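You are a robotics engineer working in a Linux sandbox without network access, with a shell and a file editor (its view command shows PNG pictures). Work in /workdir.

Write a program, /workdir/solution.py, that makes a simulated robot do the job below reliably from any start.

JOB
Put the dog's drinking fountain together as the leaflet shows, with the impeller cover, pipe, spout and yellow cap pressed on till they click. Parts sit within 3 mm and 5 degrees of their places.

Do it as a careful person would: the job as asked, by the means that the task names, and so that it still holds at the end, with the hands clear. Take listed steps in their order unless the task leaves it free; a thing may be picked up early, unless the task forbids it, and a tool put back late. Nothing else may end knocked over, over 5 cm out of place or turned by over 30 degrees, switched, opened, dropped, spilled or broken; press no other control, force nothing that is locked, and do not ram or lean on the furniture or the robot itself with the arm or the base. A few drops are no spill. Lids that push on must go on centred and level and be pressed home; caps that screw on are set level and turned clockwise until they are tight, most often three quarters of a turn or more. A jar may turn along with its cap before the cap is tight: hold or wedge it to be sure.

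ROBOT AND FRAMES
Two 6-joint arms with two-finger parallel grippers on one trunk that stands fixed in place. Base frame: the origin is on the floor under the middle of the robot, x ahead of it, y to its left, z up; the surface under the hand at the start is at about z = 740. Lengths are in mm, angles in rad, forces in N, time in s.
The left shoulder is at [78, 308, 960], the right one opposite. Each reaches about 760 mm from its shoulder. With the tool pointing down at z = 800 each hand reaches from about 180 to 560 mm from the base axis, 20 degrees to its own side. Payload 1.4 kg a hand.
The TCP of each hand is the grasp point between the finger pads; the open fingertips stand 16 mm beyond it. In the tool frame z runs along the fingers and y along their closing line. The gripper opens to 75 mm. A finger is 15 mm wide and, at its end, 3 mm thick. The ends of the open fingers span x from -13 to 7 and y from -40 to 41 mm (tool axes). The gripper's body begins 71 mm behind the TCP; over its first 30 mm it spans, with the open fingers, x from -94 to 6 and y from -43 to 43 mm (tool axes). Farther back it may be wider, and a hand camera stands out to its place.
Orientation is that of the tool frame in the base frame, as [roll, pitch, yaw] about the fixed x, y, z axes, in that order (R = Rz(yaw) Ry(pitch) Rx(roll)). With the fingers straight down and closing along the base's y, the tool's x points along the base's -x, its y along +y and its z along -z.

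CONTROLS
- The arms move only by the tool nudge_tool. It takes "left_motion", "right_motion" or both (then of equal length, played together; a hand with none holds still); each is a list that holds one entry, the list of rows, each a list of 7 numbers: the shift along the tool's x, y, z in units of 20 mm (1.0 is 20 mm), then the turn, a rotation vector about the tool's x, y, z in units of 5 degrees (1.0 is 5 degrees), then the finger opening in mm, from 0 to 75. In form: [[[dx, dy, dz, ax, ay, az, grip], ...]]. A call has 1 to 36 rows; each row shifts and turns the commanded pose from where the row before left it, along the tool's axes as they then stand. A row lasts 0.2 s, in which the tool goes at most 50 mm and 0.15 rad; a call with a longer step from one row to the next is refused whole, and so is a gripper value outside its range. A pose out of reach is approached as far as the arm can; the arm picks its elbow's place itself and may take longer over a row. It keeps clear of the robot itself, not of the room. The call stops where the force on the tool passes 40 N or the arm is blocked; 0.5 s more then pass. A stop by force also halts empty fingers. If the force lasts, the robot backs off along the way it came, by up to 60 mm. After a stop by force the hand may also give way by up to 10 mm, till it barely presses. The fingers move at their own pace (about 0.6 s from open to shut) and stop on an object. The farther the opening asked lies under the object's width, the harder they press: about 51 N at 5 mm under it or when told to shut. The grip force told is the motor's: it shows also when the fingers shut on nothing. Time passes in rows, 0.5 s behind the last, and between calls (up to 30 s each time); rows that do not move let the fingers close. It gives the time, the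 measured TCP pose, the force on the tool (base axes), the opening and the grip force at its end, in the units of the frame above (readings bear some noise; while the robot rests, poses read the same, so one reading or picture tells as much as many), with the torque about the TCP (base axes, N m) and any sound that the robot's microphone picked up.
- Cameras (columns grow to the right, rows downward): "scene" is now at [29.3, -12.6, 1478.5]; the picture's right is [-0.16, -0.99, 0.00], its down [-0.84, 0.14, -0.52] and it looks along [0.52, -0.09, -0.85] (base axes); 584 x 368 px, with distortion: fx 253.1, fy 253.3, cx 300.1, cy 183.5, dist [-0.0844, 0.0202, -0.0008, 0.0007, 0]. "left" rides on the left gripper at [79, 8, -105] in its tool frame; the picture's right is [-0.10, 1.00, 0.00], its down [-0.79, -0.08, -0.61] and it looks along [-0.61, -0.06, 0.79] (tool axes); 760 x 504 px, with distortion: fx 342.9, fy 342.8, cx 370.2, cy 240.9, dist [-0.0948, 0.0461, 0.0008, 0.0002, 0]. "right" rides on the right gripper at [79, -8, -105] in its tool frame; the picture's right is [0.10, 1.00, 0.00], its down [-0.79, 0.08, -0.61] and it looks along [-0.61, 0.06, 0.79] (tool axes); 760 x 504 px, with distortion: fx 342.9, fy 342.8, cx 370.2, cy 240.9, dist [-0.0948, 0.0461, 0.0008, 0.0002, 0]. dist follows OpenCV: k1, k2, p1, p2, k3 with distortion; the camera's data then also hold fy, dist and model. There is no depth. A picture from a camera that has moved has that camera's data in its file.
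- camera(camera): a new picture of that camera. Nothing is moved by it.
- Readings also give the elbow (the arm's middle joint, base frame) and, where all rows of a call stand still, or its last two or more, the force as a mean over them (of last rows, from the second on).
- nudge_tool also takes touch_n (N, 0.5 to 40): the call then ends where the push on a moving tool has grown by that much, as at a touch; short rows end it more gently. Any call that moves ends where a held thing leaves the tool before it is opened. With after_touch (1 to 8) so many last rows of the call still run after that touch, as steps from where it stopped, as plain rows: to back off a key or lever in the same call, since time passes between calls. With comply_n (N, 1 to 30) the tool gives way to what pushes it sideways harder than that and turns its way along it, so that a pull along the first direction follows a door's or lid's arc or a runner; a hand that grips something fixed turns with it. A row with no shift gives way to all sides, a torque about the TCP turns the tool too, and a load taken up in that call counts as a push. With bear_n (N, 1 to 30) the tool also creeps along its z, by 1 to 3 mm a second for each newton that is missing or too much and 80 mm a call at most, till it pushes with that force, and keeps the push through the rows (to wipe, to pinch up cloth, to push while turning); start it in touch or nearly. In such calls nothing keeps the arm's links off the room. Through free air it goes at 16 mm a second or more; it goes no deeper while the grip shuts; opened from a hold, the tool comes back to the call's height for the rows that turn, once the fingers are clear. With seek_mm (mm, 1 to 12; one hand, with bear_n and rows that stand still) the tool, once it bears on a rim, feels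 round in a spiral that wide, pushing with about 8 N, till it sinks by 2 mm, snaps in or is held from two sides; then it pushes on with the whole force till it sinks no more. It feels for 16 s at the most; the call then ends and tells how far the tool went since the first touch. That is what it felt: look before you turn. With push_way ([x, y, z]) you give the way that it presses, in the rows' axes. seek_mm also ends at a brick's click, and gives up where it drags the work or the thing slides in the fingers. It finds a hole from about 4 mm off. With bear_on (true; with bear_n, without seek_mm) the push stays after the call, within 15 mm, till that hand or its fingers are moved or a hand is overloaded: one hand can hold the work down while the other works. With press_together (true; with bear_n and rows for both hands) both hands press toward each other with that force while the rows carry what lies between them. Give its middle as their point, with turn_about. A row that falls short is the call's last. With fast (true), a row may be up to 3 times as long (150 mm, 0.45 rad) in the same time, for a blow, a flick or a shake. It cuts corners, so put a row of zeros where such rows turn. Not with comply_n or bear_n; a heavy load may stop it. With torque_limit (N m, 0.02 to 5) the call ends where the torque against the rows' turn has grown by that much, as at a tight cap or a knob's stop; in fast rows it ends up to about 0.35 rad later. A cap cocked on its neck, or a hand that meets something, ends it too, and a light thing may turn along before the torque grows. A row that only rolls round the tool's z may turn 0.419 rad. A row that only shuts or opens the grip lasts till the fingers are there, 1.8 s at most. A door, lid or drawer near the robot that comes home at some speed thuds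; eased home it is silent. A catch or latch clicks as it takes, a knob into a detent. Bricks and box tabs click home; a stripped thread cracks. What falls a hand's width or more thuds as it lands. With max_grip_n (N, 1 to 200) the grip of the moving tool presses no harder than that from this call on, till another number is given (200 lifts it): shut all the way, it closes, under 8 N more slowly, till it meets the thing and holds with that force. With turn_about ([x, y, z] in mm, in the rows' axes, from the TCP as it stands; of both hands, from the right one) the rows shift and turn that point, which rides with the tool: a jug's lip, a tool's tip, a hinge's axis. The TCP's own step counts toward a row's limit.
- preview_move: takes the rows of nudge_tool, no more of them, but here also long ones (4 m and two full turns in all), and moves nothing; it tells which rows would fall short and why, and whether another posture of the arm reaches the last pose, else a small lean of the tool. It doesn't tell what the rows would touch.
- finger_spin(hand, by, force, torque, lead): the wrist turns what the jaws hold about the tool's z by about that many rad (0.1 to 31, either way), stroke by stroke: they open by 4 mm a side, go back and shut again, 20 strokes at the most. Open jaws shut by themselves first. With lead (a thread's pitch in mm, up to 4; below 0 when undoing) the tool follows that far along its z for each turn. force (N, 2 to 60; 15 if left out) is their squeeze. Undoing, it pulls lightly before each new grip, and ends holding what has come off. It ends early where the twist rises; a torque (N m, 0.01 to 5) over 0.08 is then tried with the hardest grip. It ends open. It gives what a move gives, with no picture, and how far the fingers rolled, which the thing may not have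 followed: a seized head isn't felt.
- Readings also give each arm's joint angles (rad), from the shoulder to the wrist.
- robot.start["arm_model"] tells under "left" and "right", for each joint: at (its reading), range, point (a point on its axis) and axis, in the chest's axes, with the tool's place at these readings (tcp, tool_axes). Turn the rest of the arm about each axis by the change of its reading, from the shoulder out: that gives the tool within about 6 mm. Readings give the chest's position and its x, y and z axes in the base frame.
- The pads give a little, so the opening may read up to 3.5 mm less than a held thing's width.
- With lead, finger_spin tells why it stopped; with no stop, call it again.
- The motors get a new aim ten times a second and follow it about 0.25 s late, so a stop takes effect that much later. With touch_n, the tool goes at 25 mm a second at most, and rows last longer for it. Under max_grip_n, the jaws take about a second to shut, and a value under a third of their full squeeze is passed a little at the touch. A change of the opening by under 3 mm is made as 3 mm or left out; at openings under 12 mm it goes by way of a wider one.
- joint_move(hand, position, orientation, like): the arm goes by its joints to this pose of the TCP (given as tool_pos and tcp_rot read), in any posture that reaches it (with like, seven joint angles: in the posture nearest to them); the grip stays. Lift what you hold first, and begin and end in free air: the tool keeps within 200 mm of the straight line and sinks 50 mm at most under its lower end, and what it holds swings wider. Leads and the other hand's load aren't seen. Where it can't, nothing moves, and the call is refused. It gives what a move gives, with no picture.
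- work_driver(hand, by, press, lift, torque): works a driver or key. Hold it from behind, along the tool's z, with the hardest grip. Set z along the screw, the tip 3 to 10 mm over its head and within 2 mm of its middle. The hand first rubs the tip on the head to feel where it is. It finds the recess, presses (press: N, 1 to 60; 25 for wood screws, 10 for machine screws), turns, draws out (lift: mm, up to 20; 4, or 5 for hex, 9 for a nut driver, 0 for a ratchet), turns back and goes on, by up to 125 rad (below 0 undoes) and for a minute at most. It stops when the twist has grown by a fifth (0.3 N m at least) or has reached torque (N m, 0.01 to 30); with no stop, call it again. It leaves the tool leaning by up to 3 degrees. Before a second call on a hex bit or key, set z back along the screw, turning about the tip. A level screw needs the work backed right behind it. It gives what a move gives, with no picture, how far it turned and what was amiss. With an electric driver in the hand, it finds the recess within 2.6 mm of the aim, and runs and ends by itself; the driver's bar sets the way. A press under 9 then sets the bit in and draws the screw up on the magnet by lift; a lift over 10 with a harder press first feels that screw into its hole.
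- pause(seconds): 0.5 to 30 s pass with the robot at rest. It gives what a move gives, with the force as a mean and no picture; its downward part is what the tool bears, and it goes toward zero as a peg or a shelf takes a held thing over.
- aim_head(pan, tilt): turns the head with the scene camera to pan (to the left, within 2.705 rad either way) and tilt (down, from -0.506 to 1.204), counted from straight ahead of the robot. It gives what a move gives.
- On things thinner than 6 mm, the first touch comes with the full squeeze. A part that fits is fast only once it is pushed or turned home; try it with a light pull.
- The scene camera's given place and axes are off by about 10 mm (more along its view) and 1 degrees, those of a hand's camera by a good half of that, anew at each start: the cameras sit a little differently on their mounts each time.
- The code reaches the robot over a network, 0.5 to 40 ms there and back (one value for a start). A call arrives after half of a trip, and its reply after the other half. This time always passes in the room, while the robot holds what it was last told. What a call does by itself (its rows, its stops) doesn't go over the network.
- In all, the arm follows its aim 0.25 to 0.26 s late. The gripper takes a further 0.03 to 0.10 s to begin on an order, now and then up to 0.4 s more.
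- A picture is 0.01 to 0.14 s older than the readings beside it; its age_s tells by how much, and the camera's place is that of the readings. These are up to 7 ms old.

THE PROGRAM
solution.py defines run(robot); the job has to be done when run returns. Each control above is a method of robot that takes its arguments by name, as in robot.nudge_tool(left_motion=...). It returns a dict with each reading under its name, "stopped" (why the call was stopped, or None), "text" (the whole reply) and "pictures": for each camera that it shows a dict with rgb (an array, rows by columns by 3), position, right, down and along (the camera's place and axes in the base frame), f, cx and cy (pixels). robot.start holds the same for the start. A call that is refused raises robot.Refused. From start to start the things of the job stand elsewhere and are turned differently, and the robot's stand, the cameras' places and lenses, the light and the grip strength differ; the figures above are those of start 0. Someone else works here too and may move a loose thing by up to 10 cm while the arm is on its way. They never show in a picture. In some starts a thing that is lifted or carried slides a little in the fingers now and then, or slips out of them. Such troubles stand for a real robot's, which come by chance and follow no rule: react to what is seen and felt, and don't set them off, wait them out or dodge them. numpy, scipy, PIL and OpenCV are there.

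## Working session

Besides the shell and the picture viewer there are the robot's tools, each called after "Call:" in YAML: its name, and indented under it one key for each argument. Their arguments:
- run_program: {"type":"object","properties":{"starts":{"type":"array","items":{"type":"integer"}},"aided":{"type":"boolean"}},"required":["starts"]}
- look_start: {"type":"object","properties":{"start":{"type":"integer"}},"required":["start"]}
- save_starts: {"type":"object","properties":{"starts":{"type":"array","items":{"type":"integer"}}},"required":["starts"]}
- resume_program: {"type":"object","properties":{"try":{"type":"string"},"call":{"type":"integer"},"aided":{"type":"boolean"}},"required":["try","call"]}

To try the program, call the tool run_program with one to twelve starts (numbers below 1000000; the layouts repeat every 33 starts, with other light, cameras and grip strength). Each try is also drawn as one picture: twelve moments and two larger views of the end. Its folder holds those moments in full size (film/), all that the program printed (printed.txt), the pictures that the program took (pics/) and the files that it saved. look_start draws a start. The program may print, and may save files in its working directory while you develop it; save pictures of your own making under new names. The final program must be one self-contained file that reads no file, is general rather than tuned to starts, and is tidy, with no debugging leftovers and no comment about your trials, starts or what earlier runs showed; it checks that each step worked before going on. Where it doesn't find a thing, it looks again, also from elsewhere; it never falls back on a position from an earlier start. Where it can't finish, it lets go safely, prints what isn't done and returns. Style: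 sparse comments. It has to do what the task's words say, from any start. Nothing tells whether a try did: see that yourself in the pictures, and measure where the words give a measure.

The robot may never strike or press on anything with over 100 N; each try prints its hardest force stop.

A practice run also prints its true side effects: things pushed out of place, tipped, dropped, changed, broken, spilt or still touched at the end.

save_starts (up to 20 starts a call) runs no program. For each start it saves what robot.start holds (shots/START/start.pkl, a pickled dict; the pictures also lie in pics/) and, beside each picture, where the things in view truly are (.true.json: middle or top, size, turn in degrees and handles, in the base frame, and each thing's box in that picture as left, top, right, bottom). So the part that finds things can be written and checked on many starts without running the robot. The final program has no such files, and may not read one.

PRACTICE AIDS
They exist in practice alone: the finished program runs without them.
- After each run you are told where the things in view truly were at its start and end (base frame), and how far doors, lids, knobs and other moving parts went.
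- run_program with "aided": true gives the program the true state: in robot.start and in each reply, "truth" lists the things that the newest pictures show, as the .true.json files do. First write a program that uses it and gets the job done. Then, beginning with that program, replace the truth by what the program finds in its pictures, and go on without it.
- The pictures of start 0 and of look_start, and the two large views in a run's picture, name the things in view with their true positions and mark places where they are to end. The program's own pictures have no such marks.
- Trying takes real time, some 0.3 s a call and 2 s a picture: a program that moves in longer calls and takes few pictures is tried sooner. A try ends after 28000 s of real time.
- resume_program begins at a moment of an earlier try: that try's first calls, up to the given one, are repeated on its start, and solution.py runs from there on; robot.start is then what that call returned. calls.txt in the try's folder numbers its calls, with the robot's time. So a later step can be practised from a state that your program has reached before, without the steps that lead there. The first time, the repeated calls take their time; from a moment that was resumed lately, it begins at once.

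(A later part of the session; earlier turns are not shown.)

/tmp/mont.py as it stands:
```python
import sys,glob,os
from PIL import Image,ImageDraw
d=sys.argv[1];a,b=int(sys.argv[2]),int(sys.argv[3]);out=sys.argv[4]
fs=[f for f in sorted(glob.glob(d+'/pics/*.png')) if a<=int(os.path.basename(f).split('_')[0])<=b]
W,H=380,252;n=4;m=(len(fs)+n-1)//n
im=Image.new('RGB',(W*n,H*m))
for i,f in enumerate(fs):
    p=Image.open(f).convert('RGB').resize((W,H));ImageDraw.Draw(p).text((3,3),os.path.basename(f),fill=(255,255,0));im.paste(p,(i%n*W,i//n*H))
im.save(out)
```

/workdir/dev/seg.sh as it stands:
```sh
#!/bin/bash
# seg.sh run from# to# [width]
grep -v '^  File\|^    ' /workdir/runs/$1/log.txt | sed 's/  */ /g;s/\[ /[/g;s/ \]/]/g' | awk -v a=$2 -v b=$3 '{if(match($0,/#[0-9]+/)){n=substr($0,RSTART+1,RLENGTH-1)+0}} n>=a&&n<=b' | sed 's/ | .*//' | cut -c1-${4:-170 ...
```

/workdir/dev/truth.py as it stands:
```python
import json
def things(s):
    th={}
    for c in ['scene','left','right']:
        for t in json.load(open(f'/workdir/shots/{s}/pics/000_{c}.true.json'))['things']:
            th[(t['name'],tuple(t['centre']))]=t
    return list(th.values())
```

View /tmp/m2.png

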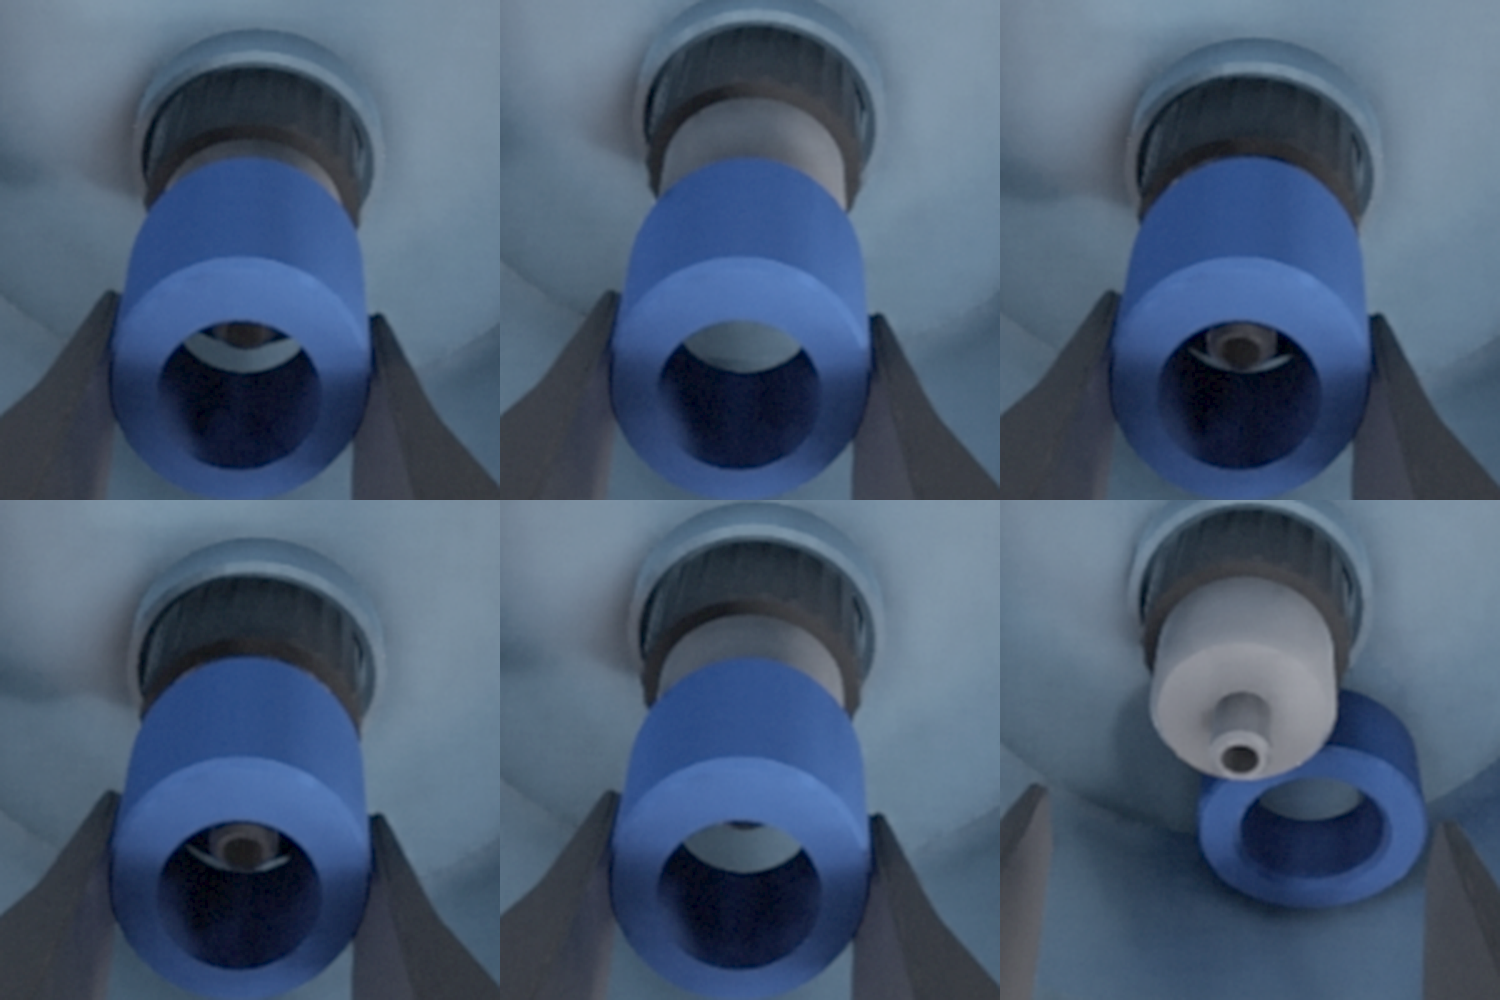

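```bash
cd /workdir && bash dev/seg.sh 057_start1044 162 200 220; cat dev/t102.py; cat dev/lib.py; cat dev/z_debug.py
```

```text
 look #162 t181 w42.4 cover [530.3 -77.9 787.7] t0.5 s0.61 seat[-0.1 -0.2 -0.2]
 OK #162 t181 cover [530.3 -77.9 787.7] t0.5 s0.61 [-0.1 -0.2 -0.2] 69/57 TRUE None
== foam ring #162 t181
 plan right cost 0.3 lean 14 seat
 look #166 t189 w68.0 ring [393.8 -272.4 760.9] t0.2 s0.87
 settle ring [393.8 -272.4 760.9] t0.2 s0.87
 plan right cost 0.3 lean 14 seat
 look #168 t191 w68.0 ring [393.7 -272.5 760.8] t0.2 s0.82
 look #170 t193 w68.0 ring [393.7 -272.5 760.8] t0.1 s0.83
 look #172 t194 w68.0 ring [393.7 -272.5 760.8] t0.0 s0.84
 took #174 t196 w51.2
 look #176 t197 w43.2 ring [394.5 -271.1 780.9] t0.6 s0.73
 look #179 t202 w40.4 ring [530. -78.3 871.6] t0.3 s0.73 seat[-0.1 0.3 87.9]
 look #181 t204 w40.4 ring [531.2 -76.7 815.3] t0.1 s0.72 seat[1.1 1.9 31.5]
 look #183 t205 w40.4 ring [529.2 -78.6 808.4] t0.4 s0.69 seat[-1.9 0.6 24.5]
 look #185 t206 w40.4 ring [530.1 -79.4 802.7] t0.4 s0.76 seat[-1. -0.2 18.8]
 look #187 t207 w40.4 ring [531.9 -79.1 808.1] t0.1 s0.70 seat[1.1 0.2 24.2]
 look #189 t208 w40.4 ring [530.4 -79.3 805.2] t0.1 s0.71 seat[-0.4 0.1 21.3]
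 slid #191 t210 F[-6.6 -4. 0.9] w51.4 off[1.9 1.2 14.2] tilt0.6 miss [1.7 1.1 3.6]
 relax #192 t211 F[6.8 3.6 -0.5] w51.4 off[2.6 1.5 16.4] tilt1.0
 release #192 t211
 look #195 t213 w63.4 ring [530.3 -78.2 784.3] t0.1 s0.88 seat[-0.4 1.1 0.5]
 recapture ring [530.3 -78.2 784.3] t0.1 s0.88
 OK #195 t213 ring [530.3 -78.2 784.3] t0.1 s0.88 [-0.4 1.1 0.5] 90/98 TRUE None
== pipe #195 t213
 plan left cost 1.8 lean 35 seat
 look #200 t227 w30.2 pipe [582. 88.4 787.2] t0.2 s0.78
 settle pipe [582. 88.4 787.2] t0.2 s0.78
 plan left cost 1.8 lean 35 seat
from lib import *
def rebuilt(d):
    s=int(d.split('start')[-1])
    st=pickle.load(open(f'/workdir/shots/{s%33}/start.pkl','rb'));M={};out=[]
    for h in HANDS:
        M[h]=inv(tool(st,h))@View(st['pictures'][h]).T
    def shot(f,w):
        h=f[:-4].split('_')[-1];p=loadpic(f[:-4]);return h,p,View(p).T@inv(M[h]),w
    fs=[f for f in sorted(glob.glob(d+'/pics/*.png')) if 'scene' not in f][:10]
    out=[shot(f,75 if '/000_' in f else 0) for f in fs]
    arms={h:FakeArm(st,h,[o for o in out if o[0]==h][0][2]) for h in HANDS}
    sc=Scene(arms,{h:[o for o in out if o[0]==h][0][1] for h in HANDS})
    mk=lambda h,p,T,w:Shot(h,p,arms[h].chain.ik(T)[0],w)
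    shots=[mk(*o) for o in out]
    sc.balance(shots);sc.find_basin(shots);sc.find_boards(shots);sc.find_leaflet(shots);sc.survey(shots,sc.parts,130)
    return sc,shots,lambda name,w:mk(*shot(f'{d}/pics/{name}.png',w))
if __name__=='__main__':
    sc,shots,get=rebuilt('runs/052_start1003')
    pl=Planner(sc);motor,imp=sc.parts[:2]
    motor.put(pl.seat(motor),doubt(motor.T,1,1,.01),sc.basin)
    J=Scene.judge
    def judge(s,part,xy,views,odd):
        r=J(s,part,xy,views,odd);print('   judge',xy,odd,'%.2f'%r[0],r[1] is not None and (app(r[1],part.shape.middle),round(tilt(r[1])/DEG)));return r
    Scene.judge=judge
    for n in ('067_right','071_right','073_right','078_right','083_left','086_left'):
        v=sc.view(get(n,34));sc.observe(v);print(n,sc.tools[v.hand].T[:3,3],'imp',imp.centre,imp.seen,imp.missed)
        print(' settle',sc.settle(imp,v),imp.centre,tilt(imp.T)/DEG,imp.seen,imp.missed)
import sys,pickle,json,glob,time,os
sys.path.insert(0,'/workdir/dev')
import numpy as np,cv2
np.set_printoptions(suppress=True,precision=2,linewidth=200)
for f in sorted(glob.glob('/workdir/src/[a-z]_*.py')): exec(compile(open(f).read(),f,'exec'))
from mont import mont
from truth import things
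NAMES={'fountain basin':BASIN,'pump motor':MOTOR,'pump impeller':IMPELLER,'impeller cover':COVER,'foam ring':RING,'riser pipe':PIPE,'filter plate':PLATE,'carbon filter':FILTER,'drinking dish':DISH,'dome spout':SPOUT,'spout cap':CAP}
def tool(r,h): return frame(Rotation.from_euler('xyz',r[h+'_tcp_rot']).as_matrix(),r[h+'_tool_pos'])
def loadpic(path):
    j=json.load(open(path+'.json'));j['rgb']=cv2.imread(path+'.png')[:,:,::-1].copy();return j
class B0:
    def __init__(s,shape,T,tilt=0):s.shape=shape;s.T=T;s.tilt=tilt
def truebodies(s):
    return [B0(NAMES[t['name']],frame(rod([0,0,t['yaw']*DEG]),np.array(t['centre'])-NAMES[t['name']].middle),t['tilt']) for t in things(s%33) if t['name'] in NAMES]
def draw(v,items,f=1,box=None,mask=False):
    im=v.rgb.copy()
    if mask: im[v.open==0]=im[v.open==0]//2+np.array([60,0,60],np.uint8)
    x0,y0,x1,y1=box or(0,0,im.shape[1],im.shape[0])
    M=np.array([[f,0,(0.5-x0)*f-0.5],[0,f,(0.5-y0)*f-0.5]])
    im=cv2.warpAffine(im,M,(int((x1-x0)*f),int((y1-y0)*f)),flags=cv2.INTER_CUBIC)
    for o in items:
        for p,e in zip(o.u@M[:,:2].T+M[:,2],o.edge):
            if e:cv2.circle(im,(int(p[0]*16),int(p[1]*16)),12,(255,0,0),-1,cv2.LINE_AA,4)
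    return np.ascontiguousarray(im[::-1,::-1])
def calib(pic,T,w):
    v=View(pic);M0=inv(T)@v.T;v.T=M0;L=lever(-M0[:3,3]);f=Fit(v,Fingers(w),np.eye(4),L@np.diag([5.]*3+[.01]*3)**2@L.T);return M0,inv(f.T)@M0
def surveyset(d):
    """list of (hand, picture, tool pose, width, mount) from a run's pics folder"""
    out=[];s=int(d.split('start')[-1]);st=pickle.load(open(f'/workdir/shots/{s%33}/start.pkl','rb'));M={}
    for h in HANDS:
        M0=inv(tool(st,h))@View(st['pictures'][h]).T;p=loadpic(f'{d}/pics/000_{h}');T=View(p).T@inv(M0);M[h]=M0,calib(p,T,75)[1]
    for f in sorted(glob.glob(d+'/pics/*.png')):
        h=f[:-4].split('_')[-1]
        if h in HANDS:
            p=loadpic(f[:-4]);out.append((h,p,frame(Rotation.from_matrix(np.c_[p['right'],p['down'],p['along']]).as_matrix(),p['position'])@inv(M[h][0]),75 if '/000_' in f else 0,M[h][1]))
    return s,st,out
class FakeArm:
    def __init__(s,st,h,T):s.chain=Chain(st,h);s.pose=T;s.q=s.chain.ik(T)[0];s.width=75.
def scene_of(d):
    s,st,out=surveyset(d);arms={h:FakeArm(st,h,[o for o in out if o[0]==h][0][2]) for h in HANDS}
    sc=Scene(arms,{h:[o for o in out if o[0]==h][0][1] for h in HANDS})
    return s,sc,[Shot(h,p,arms[h].chain.ik(T)[0],w) for h,p,T,w,M in out]
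def calls(d):
    """calls.pkl with a 'file' for each camera call"""
    d=d if d.startswith('/') or d.startswith('runs') else 'runs/'+d
    L=pickle.load(open(d+'/calls.pkl','rb'));fs=sorted((f for f in glob.glob(d+'/pics/*.png') if '/000_' not in f),key=lambda f:int(os.path.basename(f).split('_')[0]));k=0
    for h,p in L[0][2]['pictures'].items():p['file']=f'{d}/pics/000_{h}.png'
    for name,kw,r in L[1:]:
        if name=='camera':
            r['pictures'][kw['camera']]['file']=fs[k];k+=1
    return L
def rgb_of(L,n):
    return cv2.imread(list(L[n][2]['pictures'].values())[0]['file'])[:,:,::-1].copy()
SH={s.name:s for s in list(NAMES.values())+[BOARD]}
def looked(L,n):
    """view, bodies and in_front at a logged look"""
    r=L[n][2];st=r['_state'];p=dict(r['pictures'][st['hand']],rgb=rgb_of(L,n));v=View(p,st['white']);v.T=st['cam'];v.cover(app(st['tool'],hand_blocks(st['width'])[:-2]),3)
    bs=[]
    for name,T,size,how,missed in st['bodies']:
        b=B0(SH[name],T);b.how=how;b.missed=missed;b.size=size;b.A=shift(*size*(app(T,b.shape.middle)-v.T[:3,3]))@T;bs.append(b)
    back=inv(st['tool'])
    def front(X):
        X=app(back,X);return (X[:,0]>7)|(abs(X[:,1])<st['width']/2-1.5)
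    return v,bs,front
def refit(v,bs,front,b,sd=1):
    return Fit(v,b.shape,b.A,doubt(b.T,sd,sd,.015),[o for o in bs if o is not b and o.shape is not BOARD],front if b.how=='held' else None)
def scene_at(L,n):
    """a Scene rebuilt from a logged look: scene, view, and truth by body"""
    v,bs,front=looked(L,n);st=L[n][2]['_state'];sc=Scene.__new__(Scene);sc.tracker=Tracker();h=v.hand=st['hand'];v.width=st['width']
    ch=Chain(L[0][2],h);t=Tool(sc.tracker,ch,ch.ik(st['tool'])[0]);sc.tracker.P*=1e-4;sc.tools={h:t};c=Body(sc.tracker);c.put(v.T,np.eye(6)*1e-8,t);sc.cameras={h:c}
    sc.boards=[];sc.parts=[];sc.leaflet=None;sc.white={h:st['white']};th=L[n][2].get('truth') or [];th=th.get('things',[]) if isinstance(th,dict) else th;tr={}
    for b in bs:
        B=Body(sc.tracker,b.shape);B.put(b.T,doubt(b.T,.7,.7,.01),t if b.how=='held' else sc.basin if b.how=='seated' else None);B.size=b.size;B.missed=b.missed;B.how=b.how
        if b.shape is BASIN:sc.basin=B
        else:(sc.boards if b.shape is BOARD else sc.parts).append(B)
        c=[x for x in th if NAMES.get(x['name']) is b.shape]
        if c:tr[B]=min(c,key=lambda x:norm(B.centre-x['centre']))
    return sc,v,tr


# ================================================================ DEV ONLY
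import pickle as _pk, time as _tm, traceback as _tb, sys as _sys, os as _os
cv2.setNumThreads(1)
np.set_printoptions(suppress=True, precision=1, linewidth=220)
_LOG = []; _OUT = [None]; _JOB = [None]
_N = {'fountain basin': BASIN, 'pump motor': MOTOR, 'pump impeller': IMPELLER, 'impeller cover': COVER, 'foam ring': RING, 'riser pipe': PIPE, 'filter plate': PLATE, 'carbon filter': FILTER, 'drinking dish': DISH, 'dome spout': SPOUT, 'spout cap': CAP}
def _say(*a):
    print(*a, file=_OUT[0], flush=True)
class _Rec:
    def __init__(s, robot):
        s.robot = robot; s.start = robot.start; s.Refused = robot.Refused; s.n = 0; s.truth = None
        _LOG.append(('start', {}, s.strip(robot.start)))
    def strip(s, r):
        r = dict(r); r['pictures'] = {k: {a: b for a, b in v.items() if a != 'rgb'} for k, v in (r.get('pictures') or {}).items()}; return r
    def __getattr__(s, name):
        def f(**kw):
            s.n += 1
            try: r = getattr(s.robot, name)(**kw)
            except s.Refused as e: _say('  REFUSED', e); raise
            j = _JOB[0]; e = s.strip(r)
            if j: e['_aim'] = {h: a.aim.copy() for h, a in j.arms.items()}; e['_sag'] = {h: a.sag.copy() for h, a in j.arms.items()}
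            _LOG.append((name, kw, e)); s.truth = r.get('truth')
            odd = {k: v for k, v in r.items() if k in ('stopped', 'heard') and v or 'out of reach' in k}
            if odd: _say('  #%d' % s.n, odd)
            return r
        return f
def _wrap(cls, name, after=None, before=None):
    f = getattr(cls, name)
    def g(self, *a, **k):
        if before: before(self, *a)
        r = f(self, *a, **k)
        if after: after(self, r, *a)
        return r
    setattr(cls, name, g)
def _now(): return '#%d t%.0f' % (_JOB[0].link.robot.n, _JOB[0].link.reading['time_s'])
def _true(body):
    th = _JOB[0].link.robot.truth
    th = th.get('things', []) if isinstance(th, dict) else th or []
    c = [t for t in th if _N.get(t['name']) is body.shape]
    return min(c, key=lambda t: norm(body.centre - t['centre'])) if c else None
def _desc(b):
    if b.local is None: return b.shape.name + ' none'
    t = _true(b)
    return '%s %s t%.1f s%.2f%s' % (b.shape.name.split()[-1], b.centre, tilt(b.T) / DEG, b.seen, ' MISS%d' % b.missed if b.missed else '') + (' true%s t%d' % (t['centre'] - b.centre, t['tilt']) if t else '')
_CUR = [None]; _ABS = []; _FIT = {}
_Z = {MOTOR: 22, IMPELLER: 32.5, COVER: 48, RING: 44, PIPE: 90, PLATE: 78, FILTER: 79, DISH: 99, SPOUT: 130, CAP: 144}
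def _trueoff(p):
    a, b = _true(p), _true(_JOB[0].scene.basin)
    return a and b and 'r%.0f z%.0f t%d' % (abs(norm(np.subtract(a['centre'], b['centre'])[:2]) - 52 * (p.shape is FILTER)), a['centre'][2] - 740 - _Z[p.shape], a['tilt'])
_wrap(Body, 'absorb', lambda s, r, fit, *a: _FIT.__setitem__(s, '%.0f/%.0f' % (100 * fit.support, 100 * fit.colour)))
_wrap(Body, 'absorb', lambda s, r, fit, *a: _ABS.append('%s%.0f%s' % (s.shape.name.split()[-1][:3], 100 * fit.score, '!%d' % r if r > 16 else '')))
def _looked(s, v):
    _LOG[-1][2]['_state'] = dict(hand=s.hand, cam=v.T, tool=s.tool.T, width=v.width, white=s.scene.white[s.hand], bodies=[(b.shape.name, b.T, b.size, 'held' if b is s.load else 'seated' if b.parent else 'loose', b.missed) for b in s.scene.bodies()])
    p = _CUR[0]; o = _desc(p) if p is not None else ''
    if p is not None and p.local is not None and p.parent is not None and norm(p.centre[:2] - s.scene.basin.T[:2, 3]) < 70:
        h = s.planner.host(p); o += ' seat%s' % between(s.planner.seat(p), p.T)[:3]
        a, b = _true(p), _true(h)
        if a and b: o += ' relerr%s' % (np.array(a['centre']) - b['centre'] - p.centre + h.centre)
    _say('  look', _now(), 'w%.1f' % s.arm.width, o, '|', ' '.join(_ABS), *['-' + b.shape.name.split()[-1][:3] for b in s.scene.bodies() if b.missed]); _ABS.clear()
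_wrap(Hands, 'look', _looked, lambda s: _ABS.clear())
_wrap(Job, 'assemble', None, lambda s, p: (_CUR.__setitem__(0, p), _say('==', p.shape.name, _now())))
_wrap(Hands, 'survey', lambda s, r: _say('survey', _now(), 'cpu %.0f' % _tm.process_time(), '; '.join(_desc(b) for b in [s.scene.basin] + s.scene.parts), [t.x[:6] / DEG for t in s.scene.tools.values()]))
_wrap(Planner, 'plan', lambda s, m, p: _say(' plan', m.hand, 'cost %.1f' % m.cost, m.hand and 'lean %.0f' % np.degrees(np.arccos(-m.grasp[2, 2])), 'seat' if m.spot is None else m.spot[:3, 3]))
_wrap(Scene, 'find', lambda s, r, p, *a: _CUR[0] is not None and _say(' find', _desc(p)))
_wrap(Scene, 'recapture', lambda s, r, p, *a: _say(' recapture', _desc(p)))
_wrap(Scene, 'settle', lambda s, r, p, *a: _say(' settle', _desc(p)))
def _state(s):
    T = s.tool.truly(s.arm.q); p = s.load
    return '%s F%s' % (_now(), s.arm.read('ft_force')) + (' w%.1f off%s tilt%.1f' % (s.arm.width, between(s.planner.seat(p), T @ p.local)[:3], tilt(T @ p.local) / DEG) if p is not None and norm(p.centre[:2] - s.scene.basin.T[:2, 3]) < 70 else '')
_wrap(Hands, 'slide', lambda s, r, T, step=0, free=True: free or _say('  slid', _state(s), 'miss', between(T, s.tool.T)[:3]))
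_wrap(Arm, 'push', lambda s, r, q, f: _say('  push', f, _state(_JOB[0])))
_wrap(Arm, 'relax', lambda s, r: _say('  relax', _state(_JOB[0])))
_wrap(Trouble, '__init__', lambda s, r, *a: _say(' TROUBLE', *a, _JOB[0] and _now()))
_wrap(Arm, 'learn_stops', lambda s, r, q, m: abs(m).max() > .045 and _say(' STOPS', _now(), 100 * m, 100 * s.chain.limits[3]))
_wrap(Hands, 'tour', None, lambda s: _say(' tour', _now()))
_wrap(Job, 'tamp', None, lambda s, p: _say(' TAMP', _now()))
_wrap(Job, 'wiggle', None, lambda s, *a: _say(' WIGGLE', _now()))
_wrap(Job, 'park', None, lambda s, *a: _say(' park', _now(), *[x[:3, 3] for x in a if x is not None]))
_wrap(Job, 'take', lambda s, r, p: _say(' took', _now(), 'w%.1f' % s.arm.width))
_wrap(Job, 'release', None, lambda s, p: _say(' release', _now()))
_wrap(Body, 'tie', None, lambda p, *a: _say(' OK', _now(), _desc(p), between(_JOB[0].planner.seat(p), p.T)[:3], _FIT.get(p), 'TRUE', _trueoff(p)))
_wrap(Scene, 'follow_basin', lambda s, r, v: _say(' BASIN', _desc(s.basin)))
_wrap(Scene, 'respin', lambda s, r, v: r and _say(' RESPIN', _now()))
_init = Job.__init__
def _init2(s, robot): _init(s, robot); _JOB[0] = s
Job.__init__ = _init2
_run = run
def run(robot):
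    _OUT[0] = open(_os.environ.get('DEVLOG', 'log.txt'), 'w')
    try: _run(_Rec(robot))
    except Exception as e:
        _say(_tb.format_exc()); print('ERR', repr(e)[:100], _CUR[0] and _CUR[0].shape.name)
    finally:
        if 'DEVLOG' not in _os.environ: _pk.dump(_LOG, open('calls.pkl', 'wb'))
        _say('end cpu %.0f' % _tm.process_time(), _JOB[0] and _now())
```

```bash
cd /workdir && cat src/e_world.py
```

```text
# ---------------------------------------------------------------- where things are

TABLE = 740.


def doubt(T, sideways, along, lean, spin=.001, pivot=None):
    """Covariance of a pose, by spreads across and along its z; the turns are about the pivot."""
    R = block_diag(T[:3, :3], T[:3, :3])
    A = lever(T[:3, 3] - pivot) @ R if pivot is not None else R
    return A @ np.diag([sideways, sideways, along, lean, lean, spin]) ** 2 @ A.T


class Tracker:
    """One Kalman filter over the errors of the arms, the cameras and the things."""

    def __init__(self):
        self.P, self.nodes = np.zeros((0, 0)), []

    def add(self, node, prior):
        node.slot = slice(len(self.P), len(self.P) + len(prior))
        self.P = block_diag(self.P, prior)
        self.nodes.append(node)

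    def fade(self, slot, keep, fresh):
        self.P[slot] *= keep
        self.P[:, slot] *= keep
        self.P[slot, slot] += fresh

    def update(self, H, information, pull):
        PH = self.P @ H.T
        K = PH @ np.linalg.inv(np.eye(len(H)) + information @ H @ PH)
        self.P -= K @ information @ PH.T
        self.P = (self.P + self.P.T) / 2
        for node in self.nodes:
            node.correct(K[node.slot] @ pull)


class Tool:
    """Where a hand truly is: its readings, corrected by joint offsets, a shift and a drifting rest."""
    OFFSETS = np.array([.45, .4, .4, 2, 1.5, 2.4]) * DEG
    DRIFT = np.array([.8, .8, .8, .33 * DEG, .33 * DEG, .17 * DEG])

    def __init__(self, tracker, chain, q):
        self.tracker, self.chain, self.q = tracker, chain, q
        self.rest = chain.ik(pointing([400, chain.base[1], TABLE + 60], 0, 0))[0]
        self.x = np.zeros(15)
        tracker.add(self, np.diag(np.r_[self.OFFSETS, 2, 2, 4, self.DRIFT]) ** 2)
        self.correct(0)

    def correct(self, dx):
        self.x += dx
        offsets = self.x[:6]
        self.extra = self.x[9:].copy()
        self.extra[:3] += self.x[6:9] + (self.chain.fk(self.rest) - self.chain.fk(self.rest + offsets))[:3, 3]
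        self.T = self.truly(self.q)
        self.G = np.hstack([self.chain.jacobian(self.q + offsets), np.eye(6, 3), np.eye(6)])
        self.G[:3, :6] -= self.chain.jacobian(self.rest + offsets)[:3]

    def truly(self, q):
        return nudged(self.chain.fk(q + self.x[:6]), self.extra)

    def moved(self, q):
        d = between(self.chain.fk(self.q), self.chain.fk(q))
        keep = np.exp(-(norm(d[:3]) + 200 * norm(d[3:]) + 2) / 300)
        self.tracker.fade(slice(self.slot.stop - 6, self.slot.stop), keep, (1 - keep ** 2) * np.diag(self.DRIFT) ** 2)
        self.q = q
        self.x[9:] *= keep
        self.correct(0)

    def sensitivity(self):
        G = np.zeros((6, len(self.tracker.P)))
        G[:, self.slot] = self.G
        return G

    def joints(self, T):
        """Readings at which the hand truly stands at T (one or many), and the room left in the joints."""
        T = T.copy()
        T[..., :3, :3] = rod(-self.extra[3:]) @ T[..., :3, :3]
        T[..., :3, 3] -= self.extra[:3]
        return self.chain.ik(T, self.x[:6])


class Body:
    """A thing or a camera, placed in the room or on a parent. The seventh error is that of its apparent size."""

    def __init__(self, tracker, shape=None):
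        self.tracker, self.shape = tracker, shape
        self.parent, self.local, self.size = None, None, 0.
        self.seen, self.missed = 0., 0
        self.carried = self.home = False
        self.tried = Counter()
        tracker.add(self, np.diag([0] * 6 + [.002 + .1 / shape.reach if shape else 0]) ** 2)
        self.place = slice(self.slot.start, self.slot.stop - 1)

    @property
    def T(self):
        return self.parent.T @ self.local if self.parent else self.local

    @property
    def centre(self):
        return app(self.T, self.shape.middle)

    @property
    def seated(self):
        return isinstance(self.parent, Body)

    def axes(self):
        R = self.parent.T[:3, :3] if self.parent else np.eye(3)
        return block_diag(R, R)

    def put(self, T, prior, parent=None):
        self.parent, self.local, self.missed = parent, inv(parent.T) @ T if parent else T, 0
        self.loosen(prior, 0.)

    def loosen(self, prior, keep=1.):
        self.tracker.fade(self.place, keep, self.axes().T @ prior @ self.axes())

    def correct(self, dx):
        self.size += dx[6]
        if self.local is not None:
            self.local = nudged(self.local, dx[:6])

    def sensitivity(self):
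        G = np.zeros((6, len(self.tracker.P)))
        G[:, self.place] = self.axes()
        return G + lever(self.T[:3, 3] - self.parent.T[:3, 3]) @ self.parent.sensitivity() if self.parent else G

    def against(self, other):
        """How the errors move this body as seen from the other."""
        return self.sensitivity() - lever(self.T[:3, 3] - other.T[:3, 3]) @ other.sensitivity()

    def covariance(self, other):
        H = self.against(other)
        return H @ self.tracker.P @ H.T

    def tie(self, T, spread):
        """Takes in that the body's parent holds it at T."""
        information = np.linalg.inv(spread)
        self.tracker.update(self.against(self.parent), information, information @ between(self.T, T))
        self.home = True

    def apparent(self, camera):
        """The pose in which it should appear to the camera, and how that depends on the errors."""
        H, ray = self.against(camera), self.centre - camera.T[:3, 3]
        H[:3, self.slot.stop - 1] = ray
        return shift(*self.size * ray) @ self.T, H

    def absorb(self, fit, camera, loose):
        """Takes a fit in. If it is too far from what was expected, the body has moved by about loose."""
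        guess, H = self.apparent(camera)
        L = lever(guess[:3, 3] - self.centre)
        along = np.outer(fit.ray, fit.ray)
        floor = L @ block_diag((.05 + .0007 * fit.range) ** 2 * np.eye(3) + (.003 * fit.range) ** 2 * along,
                               (.003 + .15 / self.shape.reach) ** 2 * np.eye(3)) @ L.T
        soften = np.linalg.inv(np.eye(6) + fit.information @ floor)
        information = soften @ fit.information
        pull = soften @ (fit.pull + fit.information @ between(guess, fit.T))
        S = H @ self.tracker.P @ H.T
        move = S @ np.linalg.solve(np.eye(6) + information @ S, pull)
        surprise = move @ np.linalg.solve(S + 1e-3 * floor, move)
        if surprise > 16:
            self.loosen(loose * min(surprise / 60, 1))
        self.tracker.update(H, information, pull)
        self.seen, self.missed = fit.score, 0
        return surprise
```

```bash
cd /workdir && cat src/f_scene.py
```

```text
class Shot:
    """A hand camera's picture with the readings beside it."""

    def __init__(self, hand, picture, q, width):
        self.hand, self.picture, self.q, self.width = hand, picture, q, width


class Scene:
    """What is known of the table, and the ways to learn it from pictures."""
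    CELL = 4.
    CORNER = np.array([200., -760.])
    GRID = CORNER + CELL * np.indices((140, 350)).transpose(1, 2, 0)

    def __init__(self, arms, pictures):
        self.tracker = Tracker()
        self.tools, self.cameras, self.white = {}, {}, {}
        for hand, arm in arms.items():
            view = View(pictures[hand])
            view.T = inv(arm.pose) @ view.T
            fit = Fit(view, Fingers(arm.width), np.eye(4), doubt(np.eye(4), 5, 5, .01, .01, view.T[:3, 3]))
            tool = self.tools[hand] = Tool(self.tracker, arm.chain, arm.q)
            T = tool.T @ inv(fit.T) @ view.T
            self.cameras[hand] = Body(self.tracker)
            self.cameras[hand].put(T, doubt(T, .3, .6, .005, .003, tool.T[:3, 3]), tool)
        self.basin, self.boards = Body(self.tracker, BASIN), []
        self.parts = [Body(self.tracker, shape) for shape in
                      (MOTOR, IMPELLER, COVER, RING, PIPE, PLATE, FILTER, FILTER, DISH, SPOUT, CAP)]
        self.firm = self.brink = self.leaflet = None

    def bodies(self):
        return [body for body in (self.basin, *self.boards, *self.parts) if body.local is not None]

    def floor(self, xy):
        z = np.full(np.shape(xy)[:-1], TABLE)
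        for board in self.boards:
            z[(abs((xy - board.T[:2, 3]) @ board.T[:2, :2]) < BOARD.half).all(-1)] = TABLE + BOARD.height
        if self.basin.local is not None:
            decks = [8.] + [DECKS[part.shape] for part in self.parts if part.seated and part.shape in DECKS]
            z[norm(xy - self.basin.T[:2, 3]) < BASIN.radius] = TABLE + max(decks)
        return z

    def in_basin(self, part):
        return norm(part.centre[:2] - self.basin.T[:2, 3]) < BASIN.radius

    def view(self, shot):
        view, tool = View(shot.picture, self.white[shot.hand]), self.tools[shot.hand]
        tool.moved(shot.q)
        view.T, view.hand, view.width = self.cameras[shot.hand].T, shot.hand, shot.width
        view.cover(app(tool.T, hand_blocks(shot.width)[:-2]), 3)
        return view

    def fit(self, view, body, T, prior):
        in_front, shapes = None, [body.shape]
        if body.parent is self.tools[view.hand]:
            back = inv(body.parent.T)
            if body.shape.soft:
                shapes = [Squashed(body.shape, inv(back @ T), min((view.width + pad) / (2 * body.shape.radius), 1))
                          for pad in (0, 1.2, 2.4)]

            def in_front(X):
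                X = app(back, X)
                return (X[:, 0] > 7) | (abs(X[:, 1]) < view.width / 2 - 1.5)
        others = [other for other in self.bodies() if other is not body and other.shape is not BOARD]
        by_colour = .25 if body.parent and body.shape in (MOTOR, IMPELLER, COVER, PIPE) else .6
        fits = [Fit(view, shape, T, prior, others, in_front, by_colour) for shape in shapes]
        return max(fits, key=lambda fit: fit.score)

    def looseness(self, body):
        """How a body moves when it moves unnoticed."""
        if body.shape in (BASIN, BOARD):
            return doubt(body.T, 4, .05, .001, .02 * (body.shape is BOARD) + .001)
        spin = .05 if body.shape is PLATE else .001
        if body.home:
            return doubt(body.T, .3, .3, .003, spin)
        if body.seated:
            return doubt(body.T, 1, 3, .03, spin)
        if body.parent:
            return doubt(body.T, 1.5, 4, .08, spin, body.parent.T[:3, 3])
        return doubt(body.T, 4, 1.5, .06, spin)

    def observe(self, view, bodies=None):
        """Fits the bodies that the view should show, and counts it against those that it doesn't."""
        camera = self.cameras[view.hand]
        for body in self.bodies() if bodies is None else bodies:
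            view.T = camera.T
            if not view.faces(body.centre, body.shape.reach):
                continue
            T, loose = body.apparent(camera)[0], self.looseness(body)
            prior = body.covariance(camera) + doubt(T, .4, .4, .3 / body.shape.reach)
            fit = self.fit(view, body, T, prior + .02 * loose)
            if fit.count < 16 or fit.share < .2:
                continue
            if fit.score < .8 * max(body.seen, .5):
                fit = max(fit, self.fit(view, body, T, prior + loose), key=lambda f: f.score - .05 * (f is not fit))
            if fit.score > body.shape.likely or fit.support > .5 and fit.range < 200:
                body.absorb(fit, camera, loose)
            elif fit.share > .5 or body is self.basin and fit.count > 80:
                body.missed += 1
        view.T = camera.T

    def recapture(self, part, view, *falls):
        """Looks for a held or seated part that may have slid or tipped; a ring may hang on what it should go over."""
        middle, camera = shift(*part.shape.middle), self.cameras[view.hand]
        may_hang = part.seated and part.shape is RING
        leans = [(0, 0), (.22, 0), (.45, 0)] + [(.42, 5), (.63, 11)] * may_hang
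        turns = [(a, b, aside) for b, aside in leans for a in np.arange(8 if b else 1) * np.pi / 4]
        best = part.shape.sure - .18 * may_hang if part.missed else part.seen + .04, None
        for z in (0, -9, 9, *falls):
            for a, b, aside in turns:
                tipped = middle @ turn(2, a) @ shift(aside, 0, 0) @ turn(1, b) @ turn(2, -a) @ inv(middle)
                T = shift(0, 0, z) @ part.apparent(camera)[0] @ tipped
                fit = self.fit(view, part, T, doubt(T, 2.5, 3.5, .07, pivot=app(T, part.shape.middle)))
                if fit.score - .1 * b > best[0] and fit.share > .3:
                    best = fit.score - .1 * b, fit.T
        if best[1] is not None:
            part.put(best[1], doubt(best[1], 2, 3, .05), part.parent)
            self.observe(view, [part])

    def respin(self, view):
        """Finds the empty filter plate's two seats anew, in case it has turned unnoticed; tells if it had."""
        plate = next(part for part in self.parts if part.shape is PLATE)
        if any(part.parent is plate for part in self.parts):
            return False
        T = plate.apparent(self.cameras[view.hand])[0]
        kept = self.fit(view, plate, T, doubt(T, 1, 1, .01, .01))
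        fits = [self.fit(view, plate, T @ turn(2, a), doubt(T, 1, 1, .01, .15)) for a in np.arange(9) * np.pi / 9]
        fit = max(kept, *fits, key=lambda fit: fit.count * (fit.support - .35) + 30 * (fit is kept))
        if fit is kept or fit.support < .4:
            return False
        plate.local = plate.local @ turn(2, np.arctan2(*(inv(T) @ fit.T)[1::-1, 0]))
        plate.loosen(doubt(T, 0, 0, 0, .05))
        self.observe(view, [plate])
        return True

    def paint(self, shots, colours, z):
        """Maps over the table of how much these colours show at height z."""
        X = np.dstack([self.GRID, np.full(self.GRID.shape[:2], z)])
        total, count = 0, .3
        for shot in shots:
            view = self.view(shot)
            if 'sky' not in colours:
                view.cover(app(self.basin.T, BASIN.drum())[None], 1)
            i, shown = view.index(view.project(X))[0], view.shows(X)
            weight = shown * (400 / norm(X - view.T[:3, 3])) ** 2
            total = total + weight * np.array([view.maps[CHANNEL[colour]].ravel()[i] / 255 for colour in colours])
            count = count + weight
        return total / count

    def balance(self, shots):
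        """Takes each camera's white from the bright part of the table."""
        X = np.dstack([self.GRID, np.full(self.GRID.shape[:2], TABLE)])[30:110:2, 60:-60:2].reshape(-1, 3)
        for hand in HANDS:
            views = [View(shot.picture) for shot in shots if shot.hand == hand]
            rgb = np.vstack([view.image.reshape(-1, 3)[view.index(view.project(X[view.shows(X)]))[0]]
                             for view in views])
            low, high = np.percentile(rgb.min(1), [65, 92])
            self.white[hand] = np.median(rgb[(rgb.min(1) >= low) & (rgb.min(1) <= high)], 0)

    def find_basin(self, shots):
        sky = ndimage.gaussian_filter(self.paint(shots, ['sky'], TABLE + 50)[0], 45 / self.CELL)
        T = BASIN.resting(self.GRID[np.unravel_index(sky.argmax(), sky.shape)], TABLE)
        self.basin.put(T, doubt(T, 25, .05, .001))
        self.basin.seen = 0.
        for shot in sorted(shots, key=lambda shot: -Outline(self.view(shot), BASIN, T).count):
            self.observe(self.view(shot), [self.basin])
        return self.basin.seen > BASIN.likely

    def follow_basin(self, view):
        """Searches round about for a basin that is not where it was."""
        T = self.basin.T
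        fits = [self.fit(view, self.basin, shift(x, y, 0) @ T, doubt(T, 20, .5, .003))
                for x in range(-90, 91, 45) for y in range(-90, 91, 45)]
        fit = max(fits, key=lambda fit: fit.score * (fit.count > 60))
        if fit.score > BASIN.sure and fit.count > 60:
            self.basin.put(BASIN.resting(fit.T[:2, 3], TABLE, T[:3, :3]), doubt(T, 4, .05, .001))
            self.observe(view)

    def find_boards(self, shots):
        wood, bare = self.paint(shots, ['wood', 'table'], TABLE + BOARD.height / 2)
        around, yaws, scores = self.CELL * (np.indices((101, 101)).T - 50)[..., ::-1], np.arange(-90, 90, 3) * DEG, []
        for yaw in yaws:
            out = (abs(around @ turn(2, yaw)[:2, :2]) - BOARD.half).max(-1)
            kernel = np.clip(-out / 4, -1, 1) * np.where(abs(out) < 20, 1, .2 * (out < 0))
            scores.append(cv2.filter2D(wood, -1, kernel / kernel.clip(0).sum(), borderType=cv2.BORDER_CONSTANT))
        scores = np.array(scores)
        while scores.max() > .3:
            k, i, j = np.unravel_index(scores.argmax(), scores.shape)
            scores[:, norm(self.GRID - self.GRID[i, j]) < 240] = 0
            T = shift(*self.GRID[i, j], TABLE) @ turn(2, yaws[k])
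            self.boards.append(Body(self.tracker, BOARD))
            self.boards[-1].put(T, doubt(T, 4, .05, .001, .03))
        covered = (self.floor(self.GRID) > TABLE) | (norm(self.GRID - self.basin.T[:2, 3]) < 125)
        labels = ndimage.label(ndimage.binary_erosion((bare > .6) | ndimage.binary_dilation(covered, iterations=4),
                                                      iterations=9))[0]
        inner, x = np.isin(labels, labels[covered & (labels > 0)]), self.GRID[..., 0]
        self.firm = inner & (x < self.basin.T[0, 3] + 60)
        self.brink = x < np.median(x[inner.argmax(0)[covered.any(0)], 0]) - 20
        for shot in shots:
            self.observe(self.view(shot))

    def find_leaflet(self, shots):
        start = shift(*self.basin.T[:3, 3])
        behind = start @ shift(170, 0, 0)
        views = sorted(map(self.view, shots), key=lambda view: -Outline(view, LEAFLET, behind).count)[:3]
        best = .3
        for x in range(110, 270, 40):
            for y in range(-120, 121, 60):
                T, scores = start @ shift(x, y, 0), []
                for view, spread in zip(views, (22, 5, 5)):
                    fit = Fit(view, LEAFLET, T, doubt(T, spread, 1, .01, .04), [self.basin])
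                    T = fit.T
                    scores.append(fit.score)
                    if fit.score < .7 * best:
                        break
                if sum(scores) / 3 > best:
                    best, self.leaflet = sum(scores) / 3, aligned(shift(0, 0, TABLE - T[2, 3]) @ T)

    def sweep(self, view, shape, R, wanted):
        """How well the view shows the shape, turned by R, resting on each half cell that is wanted."""
        scores = np.zeros([2 * n for n in wanted.shape], np.float32)
        offsets = self.CELL / 2 * np.indices((20, 20)).reshape(2, -1).T
        colours = list({channel for channel in shape.lathes[0].paint if channel})
        for i, j in np.argwhere(wanted.reshape(-1, 10, wanted.shape[1] // 10, 10).any((1, 3))) * 10:
            xy = self.GRID[i, j] + offsets
            places, middle = np.c_[xy, self.floor(xy)], np.r_[xy.mean(0), TABLE + 5]
            pixels = view.index(view.project(places + shape.middle))[0][view.shows(places + shape.middle)]
            if norm(middle - view.T[:3, 3]) > 680 or not len(pixels) or \
                    min(view.maps[channel].ravel()[pixels].max() for channel in colours) < 90:
                continue
            line = Outline(view, shape, shape.resting(middle[:2], middle[2], R), in_front=lambda X: True)
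            if line.share > .5:
                keep = np.random.default_rng(0).permutation(len(line.X))[:90]
                edges, paint = line.match(view.project(np.float32(line.X[keep] + (places - middle)[:, None])), keep)
                scores[2 * i:2 * i + 20, 2 * j:2 * j + 20] = (edges * (.15 + paint)).reshape(20, 20)
        return ndimage.maximum_filter(scores, 5)

    def attitudes(self, shape, odd):
        """Turns in which the shape may rest on a level surface: upright, or else the odd ones."""
        if not odd:
            return [np.eye(3)]
        lying = [(turn(2, yaw) @ turn(1, shape.lying))[:3, :3] for yaw in np.arange(12) * np.pi / 6]
        return lying * (shape not in (PLATE, DISH)) + [DOWN] * (shape not in (PIPE, RING))

    def guesses(self, shape, xy, odd):
        """Poses with covariances that a part near xy may have, also where it rides on a board's edge."""
        found, spin = [], .2 if shape is PLATE else .001
        for R in self.attitudes(shape, odd):
            lying = abs(R[2, 2]) < .5
            for yaw in np.arange(6) * np.pi / 6 if shape is PLATE else [0]:
                T = shape.resting(xy, self.floor(xy), R @ turn(2, yaw)[:3, :3])
                along, lean = (3, .17) if lying else (1.5, min(.04, 1 / shape.radius))
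                found.append((T, doubt(T, 3, along, lean, spin, app(T, shape.middle))))
                for board in self.boards * (not lying):
                    local = (xy - board.T[:2, 3]) @ board.T[:2, :2]
                    out = abs(local) - BOARD.half
                    if -7 < out.max() < shape.radius - 3:
                        way = unit(board.T[:3, :2] @ (np.sign(local) * np.clip(out - out.max() + 6, 0, 6)))
                        angle = np.arcsin(min(BOARD.height / (shape.radius + max(out.max(), 2)), .6))
                        T = shape.resting(xy, TABLE, rod(np.cross(UP, way) * angle) @ T[:3, :3])
                        found.append((T, doubt(T, 3, 2, angle / 3, spin, app(T, shape.middle))))
        return found

    def judge(self, part, xy, views, odd):
        """The best of those poses by the views that show the place best: score, pose, covariance."""
        X = np.r_[xy, TABLE + 15] + 15 * np.vstack([np.eye(3), -np.eye(3)])
        hidden = [BASIN.hides(app(inv(self.basin.T), view.T[:3, 3]), app(inv(self.basin.T), X), 1) for view in views]
        quality = [(view.shows(X) & ~h).mean() ** 2 / norm(X[0] - view.T[:3, 3]) for view, h in zip(views, hidden)]
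        views = [views[i] for i in np.argsort(quality)[::-1][:3] if quality[i] > .45 * max(quality)]
        usual = [Outline(view, part.shape, part.shape.resting(xy, self.floor(xy))).total for view in views]
        best = 0, None, None
        for T, prior in self.guesses(part.shape, xy, odd):
            scores, spread = [], prior
            for view, total in zip(views, usual):
                fit = self.fit(view, part, T, spread)
                richness = min(((fit.total + 3) / (total + 3)) ** .7, 1.1)
                scores.append(fit.score * richness * min(fit.share / .5, 1) - .004 * fit.surprise - .04 * odd)
                if np.mean(scores) < .75 * best[0]:
                    break
                if fit.score:
                    T = fit.T
                    spread = np.linalg.inv(np.linalg.inv(spread) + fit.information / 6) + doubt(T, 1.5, 1.5, .01)
            if scores and np.mean(scores) > best[0]:
                best = np.mean(scores), T, prior
        return best

    def settle(self, part, view, least=0.):
        """Decides by a near view how a loose part rests, searching round about if it has moved; tells if it is seen."""
        xy, tracked = part.centre[:2], 0 if part.missed else part.seen
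        if tracked and self.in_basin(part):
            return True
        score, T, prior = max((self.judge(part, xy, [view], odd) for odd in (False, True)), key=lambda found: found[0])
        if max(score, tracked) < part.shape.sure:
            if not self.find(part, [view], norm(self.GRID - xy) < 150, max(least, tracked + .03)):
                return tracked > 0
        elif part.missed or score > (tracked + .02 if tilt(part.T) < 40 * DEG else .6 * tracked) \
                and T[:3, 2] @ part.T[:3, 2] < np.cos(8 * DEG if tilt(part.T) < 40 * DEG else 30 * DEG):
            part.put(T, prior)
        else:
            return True
        self.observe(view, [part])
        return True

    def free(self, part):
        """Cells in which no other thing stands; the basin counts as open once the part has been carried."""
        cells = np.ones(self.GRID.shape[:2], bool)
        if self.leaflet is not None:
            local = (self.GRID - self.leaflet[:2, 3]) @ self.leaflet[:2, :2]
            cells = (local[..., 0] < 0) | (abs(local[..., 1]) > 215 + local[..., 0])
        for other in self.bodies():
            if other is not part and other.shape is not BOARD and other.parent is None:
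                distance = norm(self.GRID - other.centre[:2])
                cells &= (distance > other.shape.radius + .4 * part.shape.radius) | \
                    (other is self.basin and part.carried) & (distance < 88 - .4 * part.shape.radius)
        return cells

    def find(self, part, views, wanted, least=0.):
        """Searches these views for a loose part among the wanted cells; the table's edge can mimic one."""
        wanted, least, best = wanted & self.free(part), max(least, part.shape.likely), (0, None, None)
        fine = (wanted * (1 - .4 * self.brink)).repeat(2, 0).repeat(2, 1)
        for odd in (False, True):
            turns = self.attitudes(part.shape, odd)[::-2]
            scores = np.max([np.sort([self.sweep(view, part.shape, R, wanted) for view in views], 0)[-3:].mean(0)
                             for R in turns], 0)
            scores = ndimage.gaussian_filter(scores, 1) * fine
            top = scores.max()
            for _ in range(4):
                i, j = np.unravel_index(scores.argmax(), scores.shape)
                if scores[i, j] <= .7 * top:
                    break
                xy = self.CORNER + self.CELL / 2 * np.array([i, j])
                for trial in (False, True):
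                    score, T, prior = self.judge(part, xy, views, trial)
                    score += .3 * (scores[i, j] - top) - .12 * self.brink[i // 2, j // 2]
                    best = max(best, (score, T, prior), key=lambda found: found[0])
                    if score > part.shape.sure + .1:
                        break
                scores[max(i - 10, 0):i + 11, max(j - 10, 0):j + 11] = 0
            if best[0] > part.shape.sure:
                break
        if best[0] > least:
            part.put(*best[1:])
            part.seen = best[0]
        return best[0] > least

    def near_boards(self, margin):
        out = [(abs((self.GRID - board.T[:2, 3]) @ board.T[:2, :2]) - BOARD.half).max(-1) for board in self.boards]
        return np.min(out, 0) < margin if len(out) == 2 else np.ones(self.GRID.shape[:2], bool)

    def survey(self, shots, parts, margin):
        views = [self.view(shot) for shot in shots]
        order = (RING, SPOUT, CAP, FILTER, DISH, PLATE, MOTOR, COVER, IMPELLER, PIPE)
        for part in sorted(parts, key=lambda part: order.index(part.shape)):
            self.find(part, views, self.near_boards(margin / 2 if part.shape is PIPE else margin))
        doubtful = [part for part in parts if part.local is None or part.seen < part.shape.sure]
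        for shot in shots:
            self.observe(self.view(shot))
        return doubtful
```

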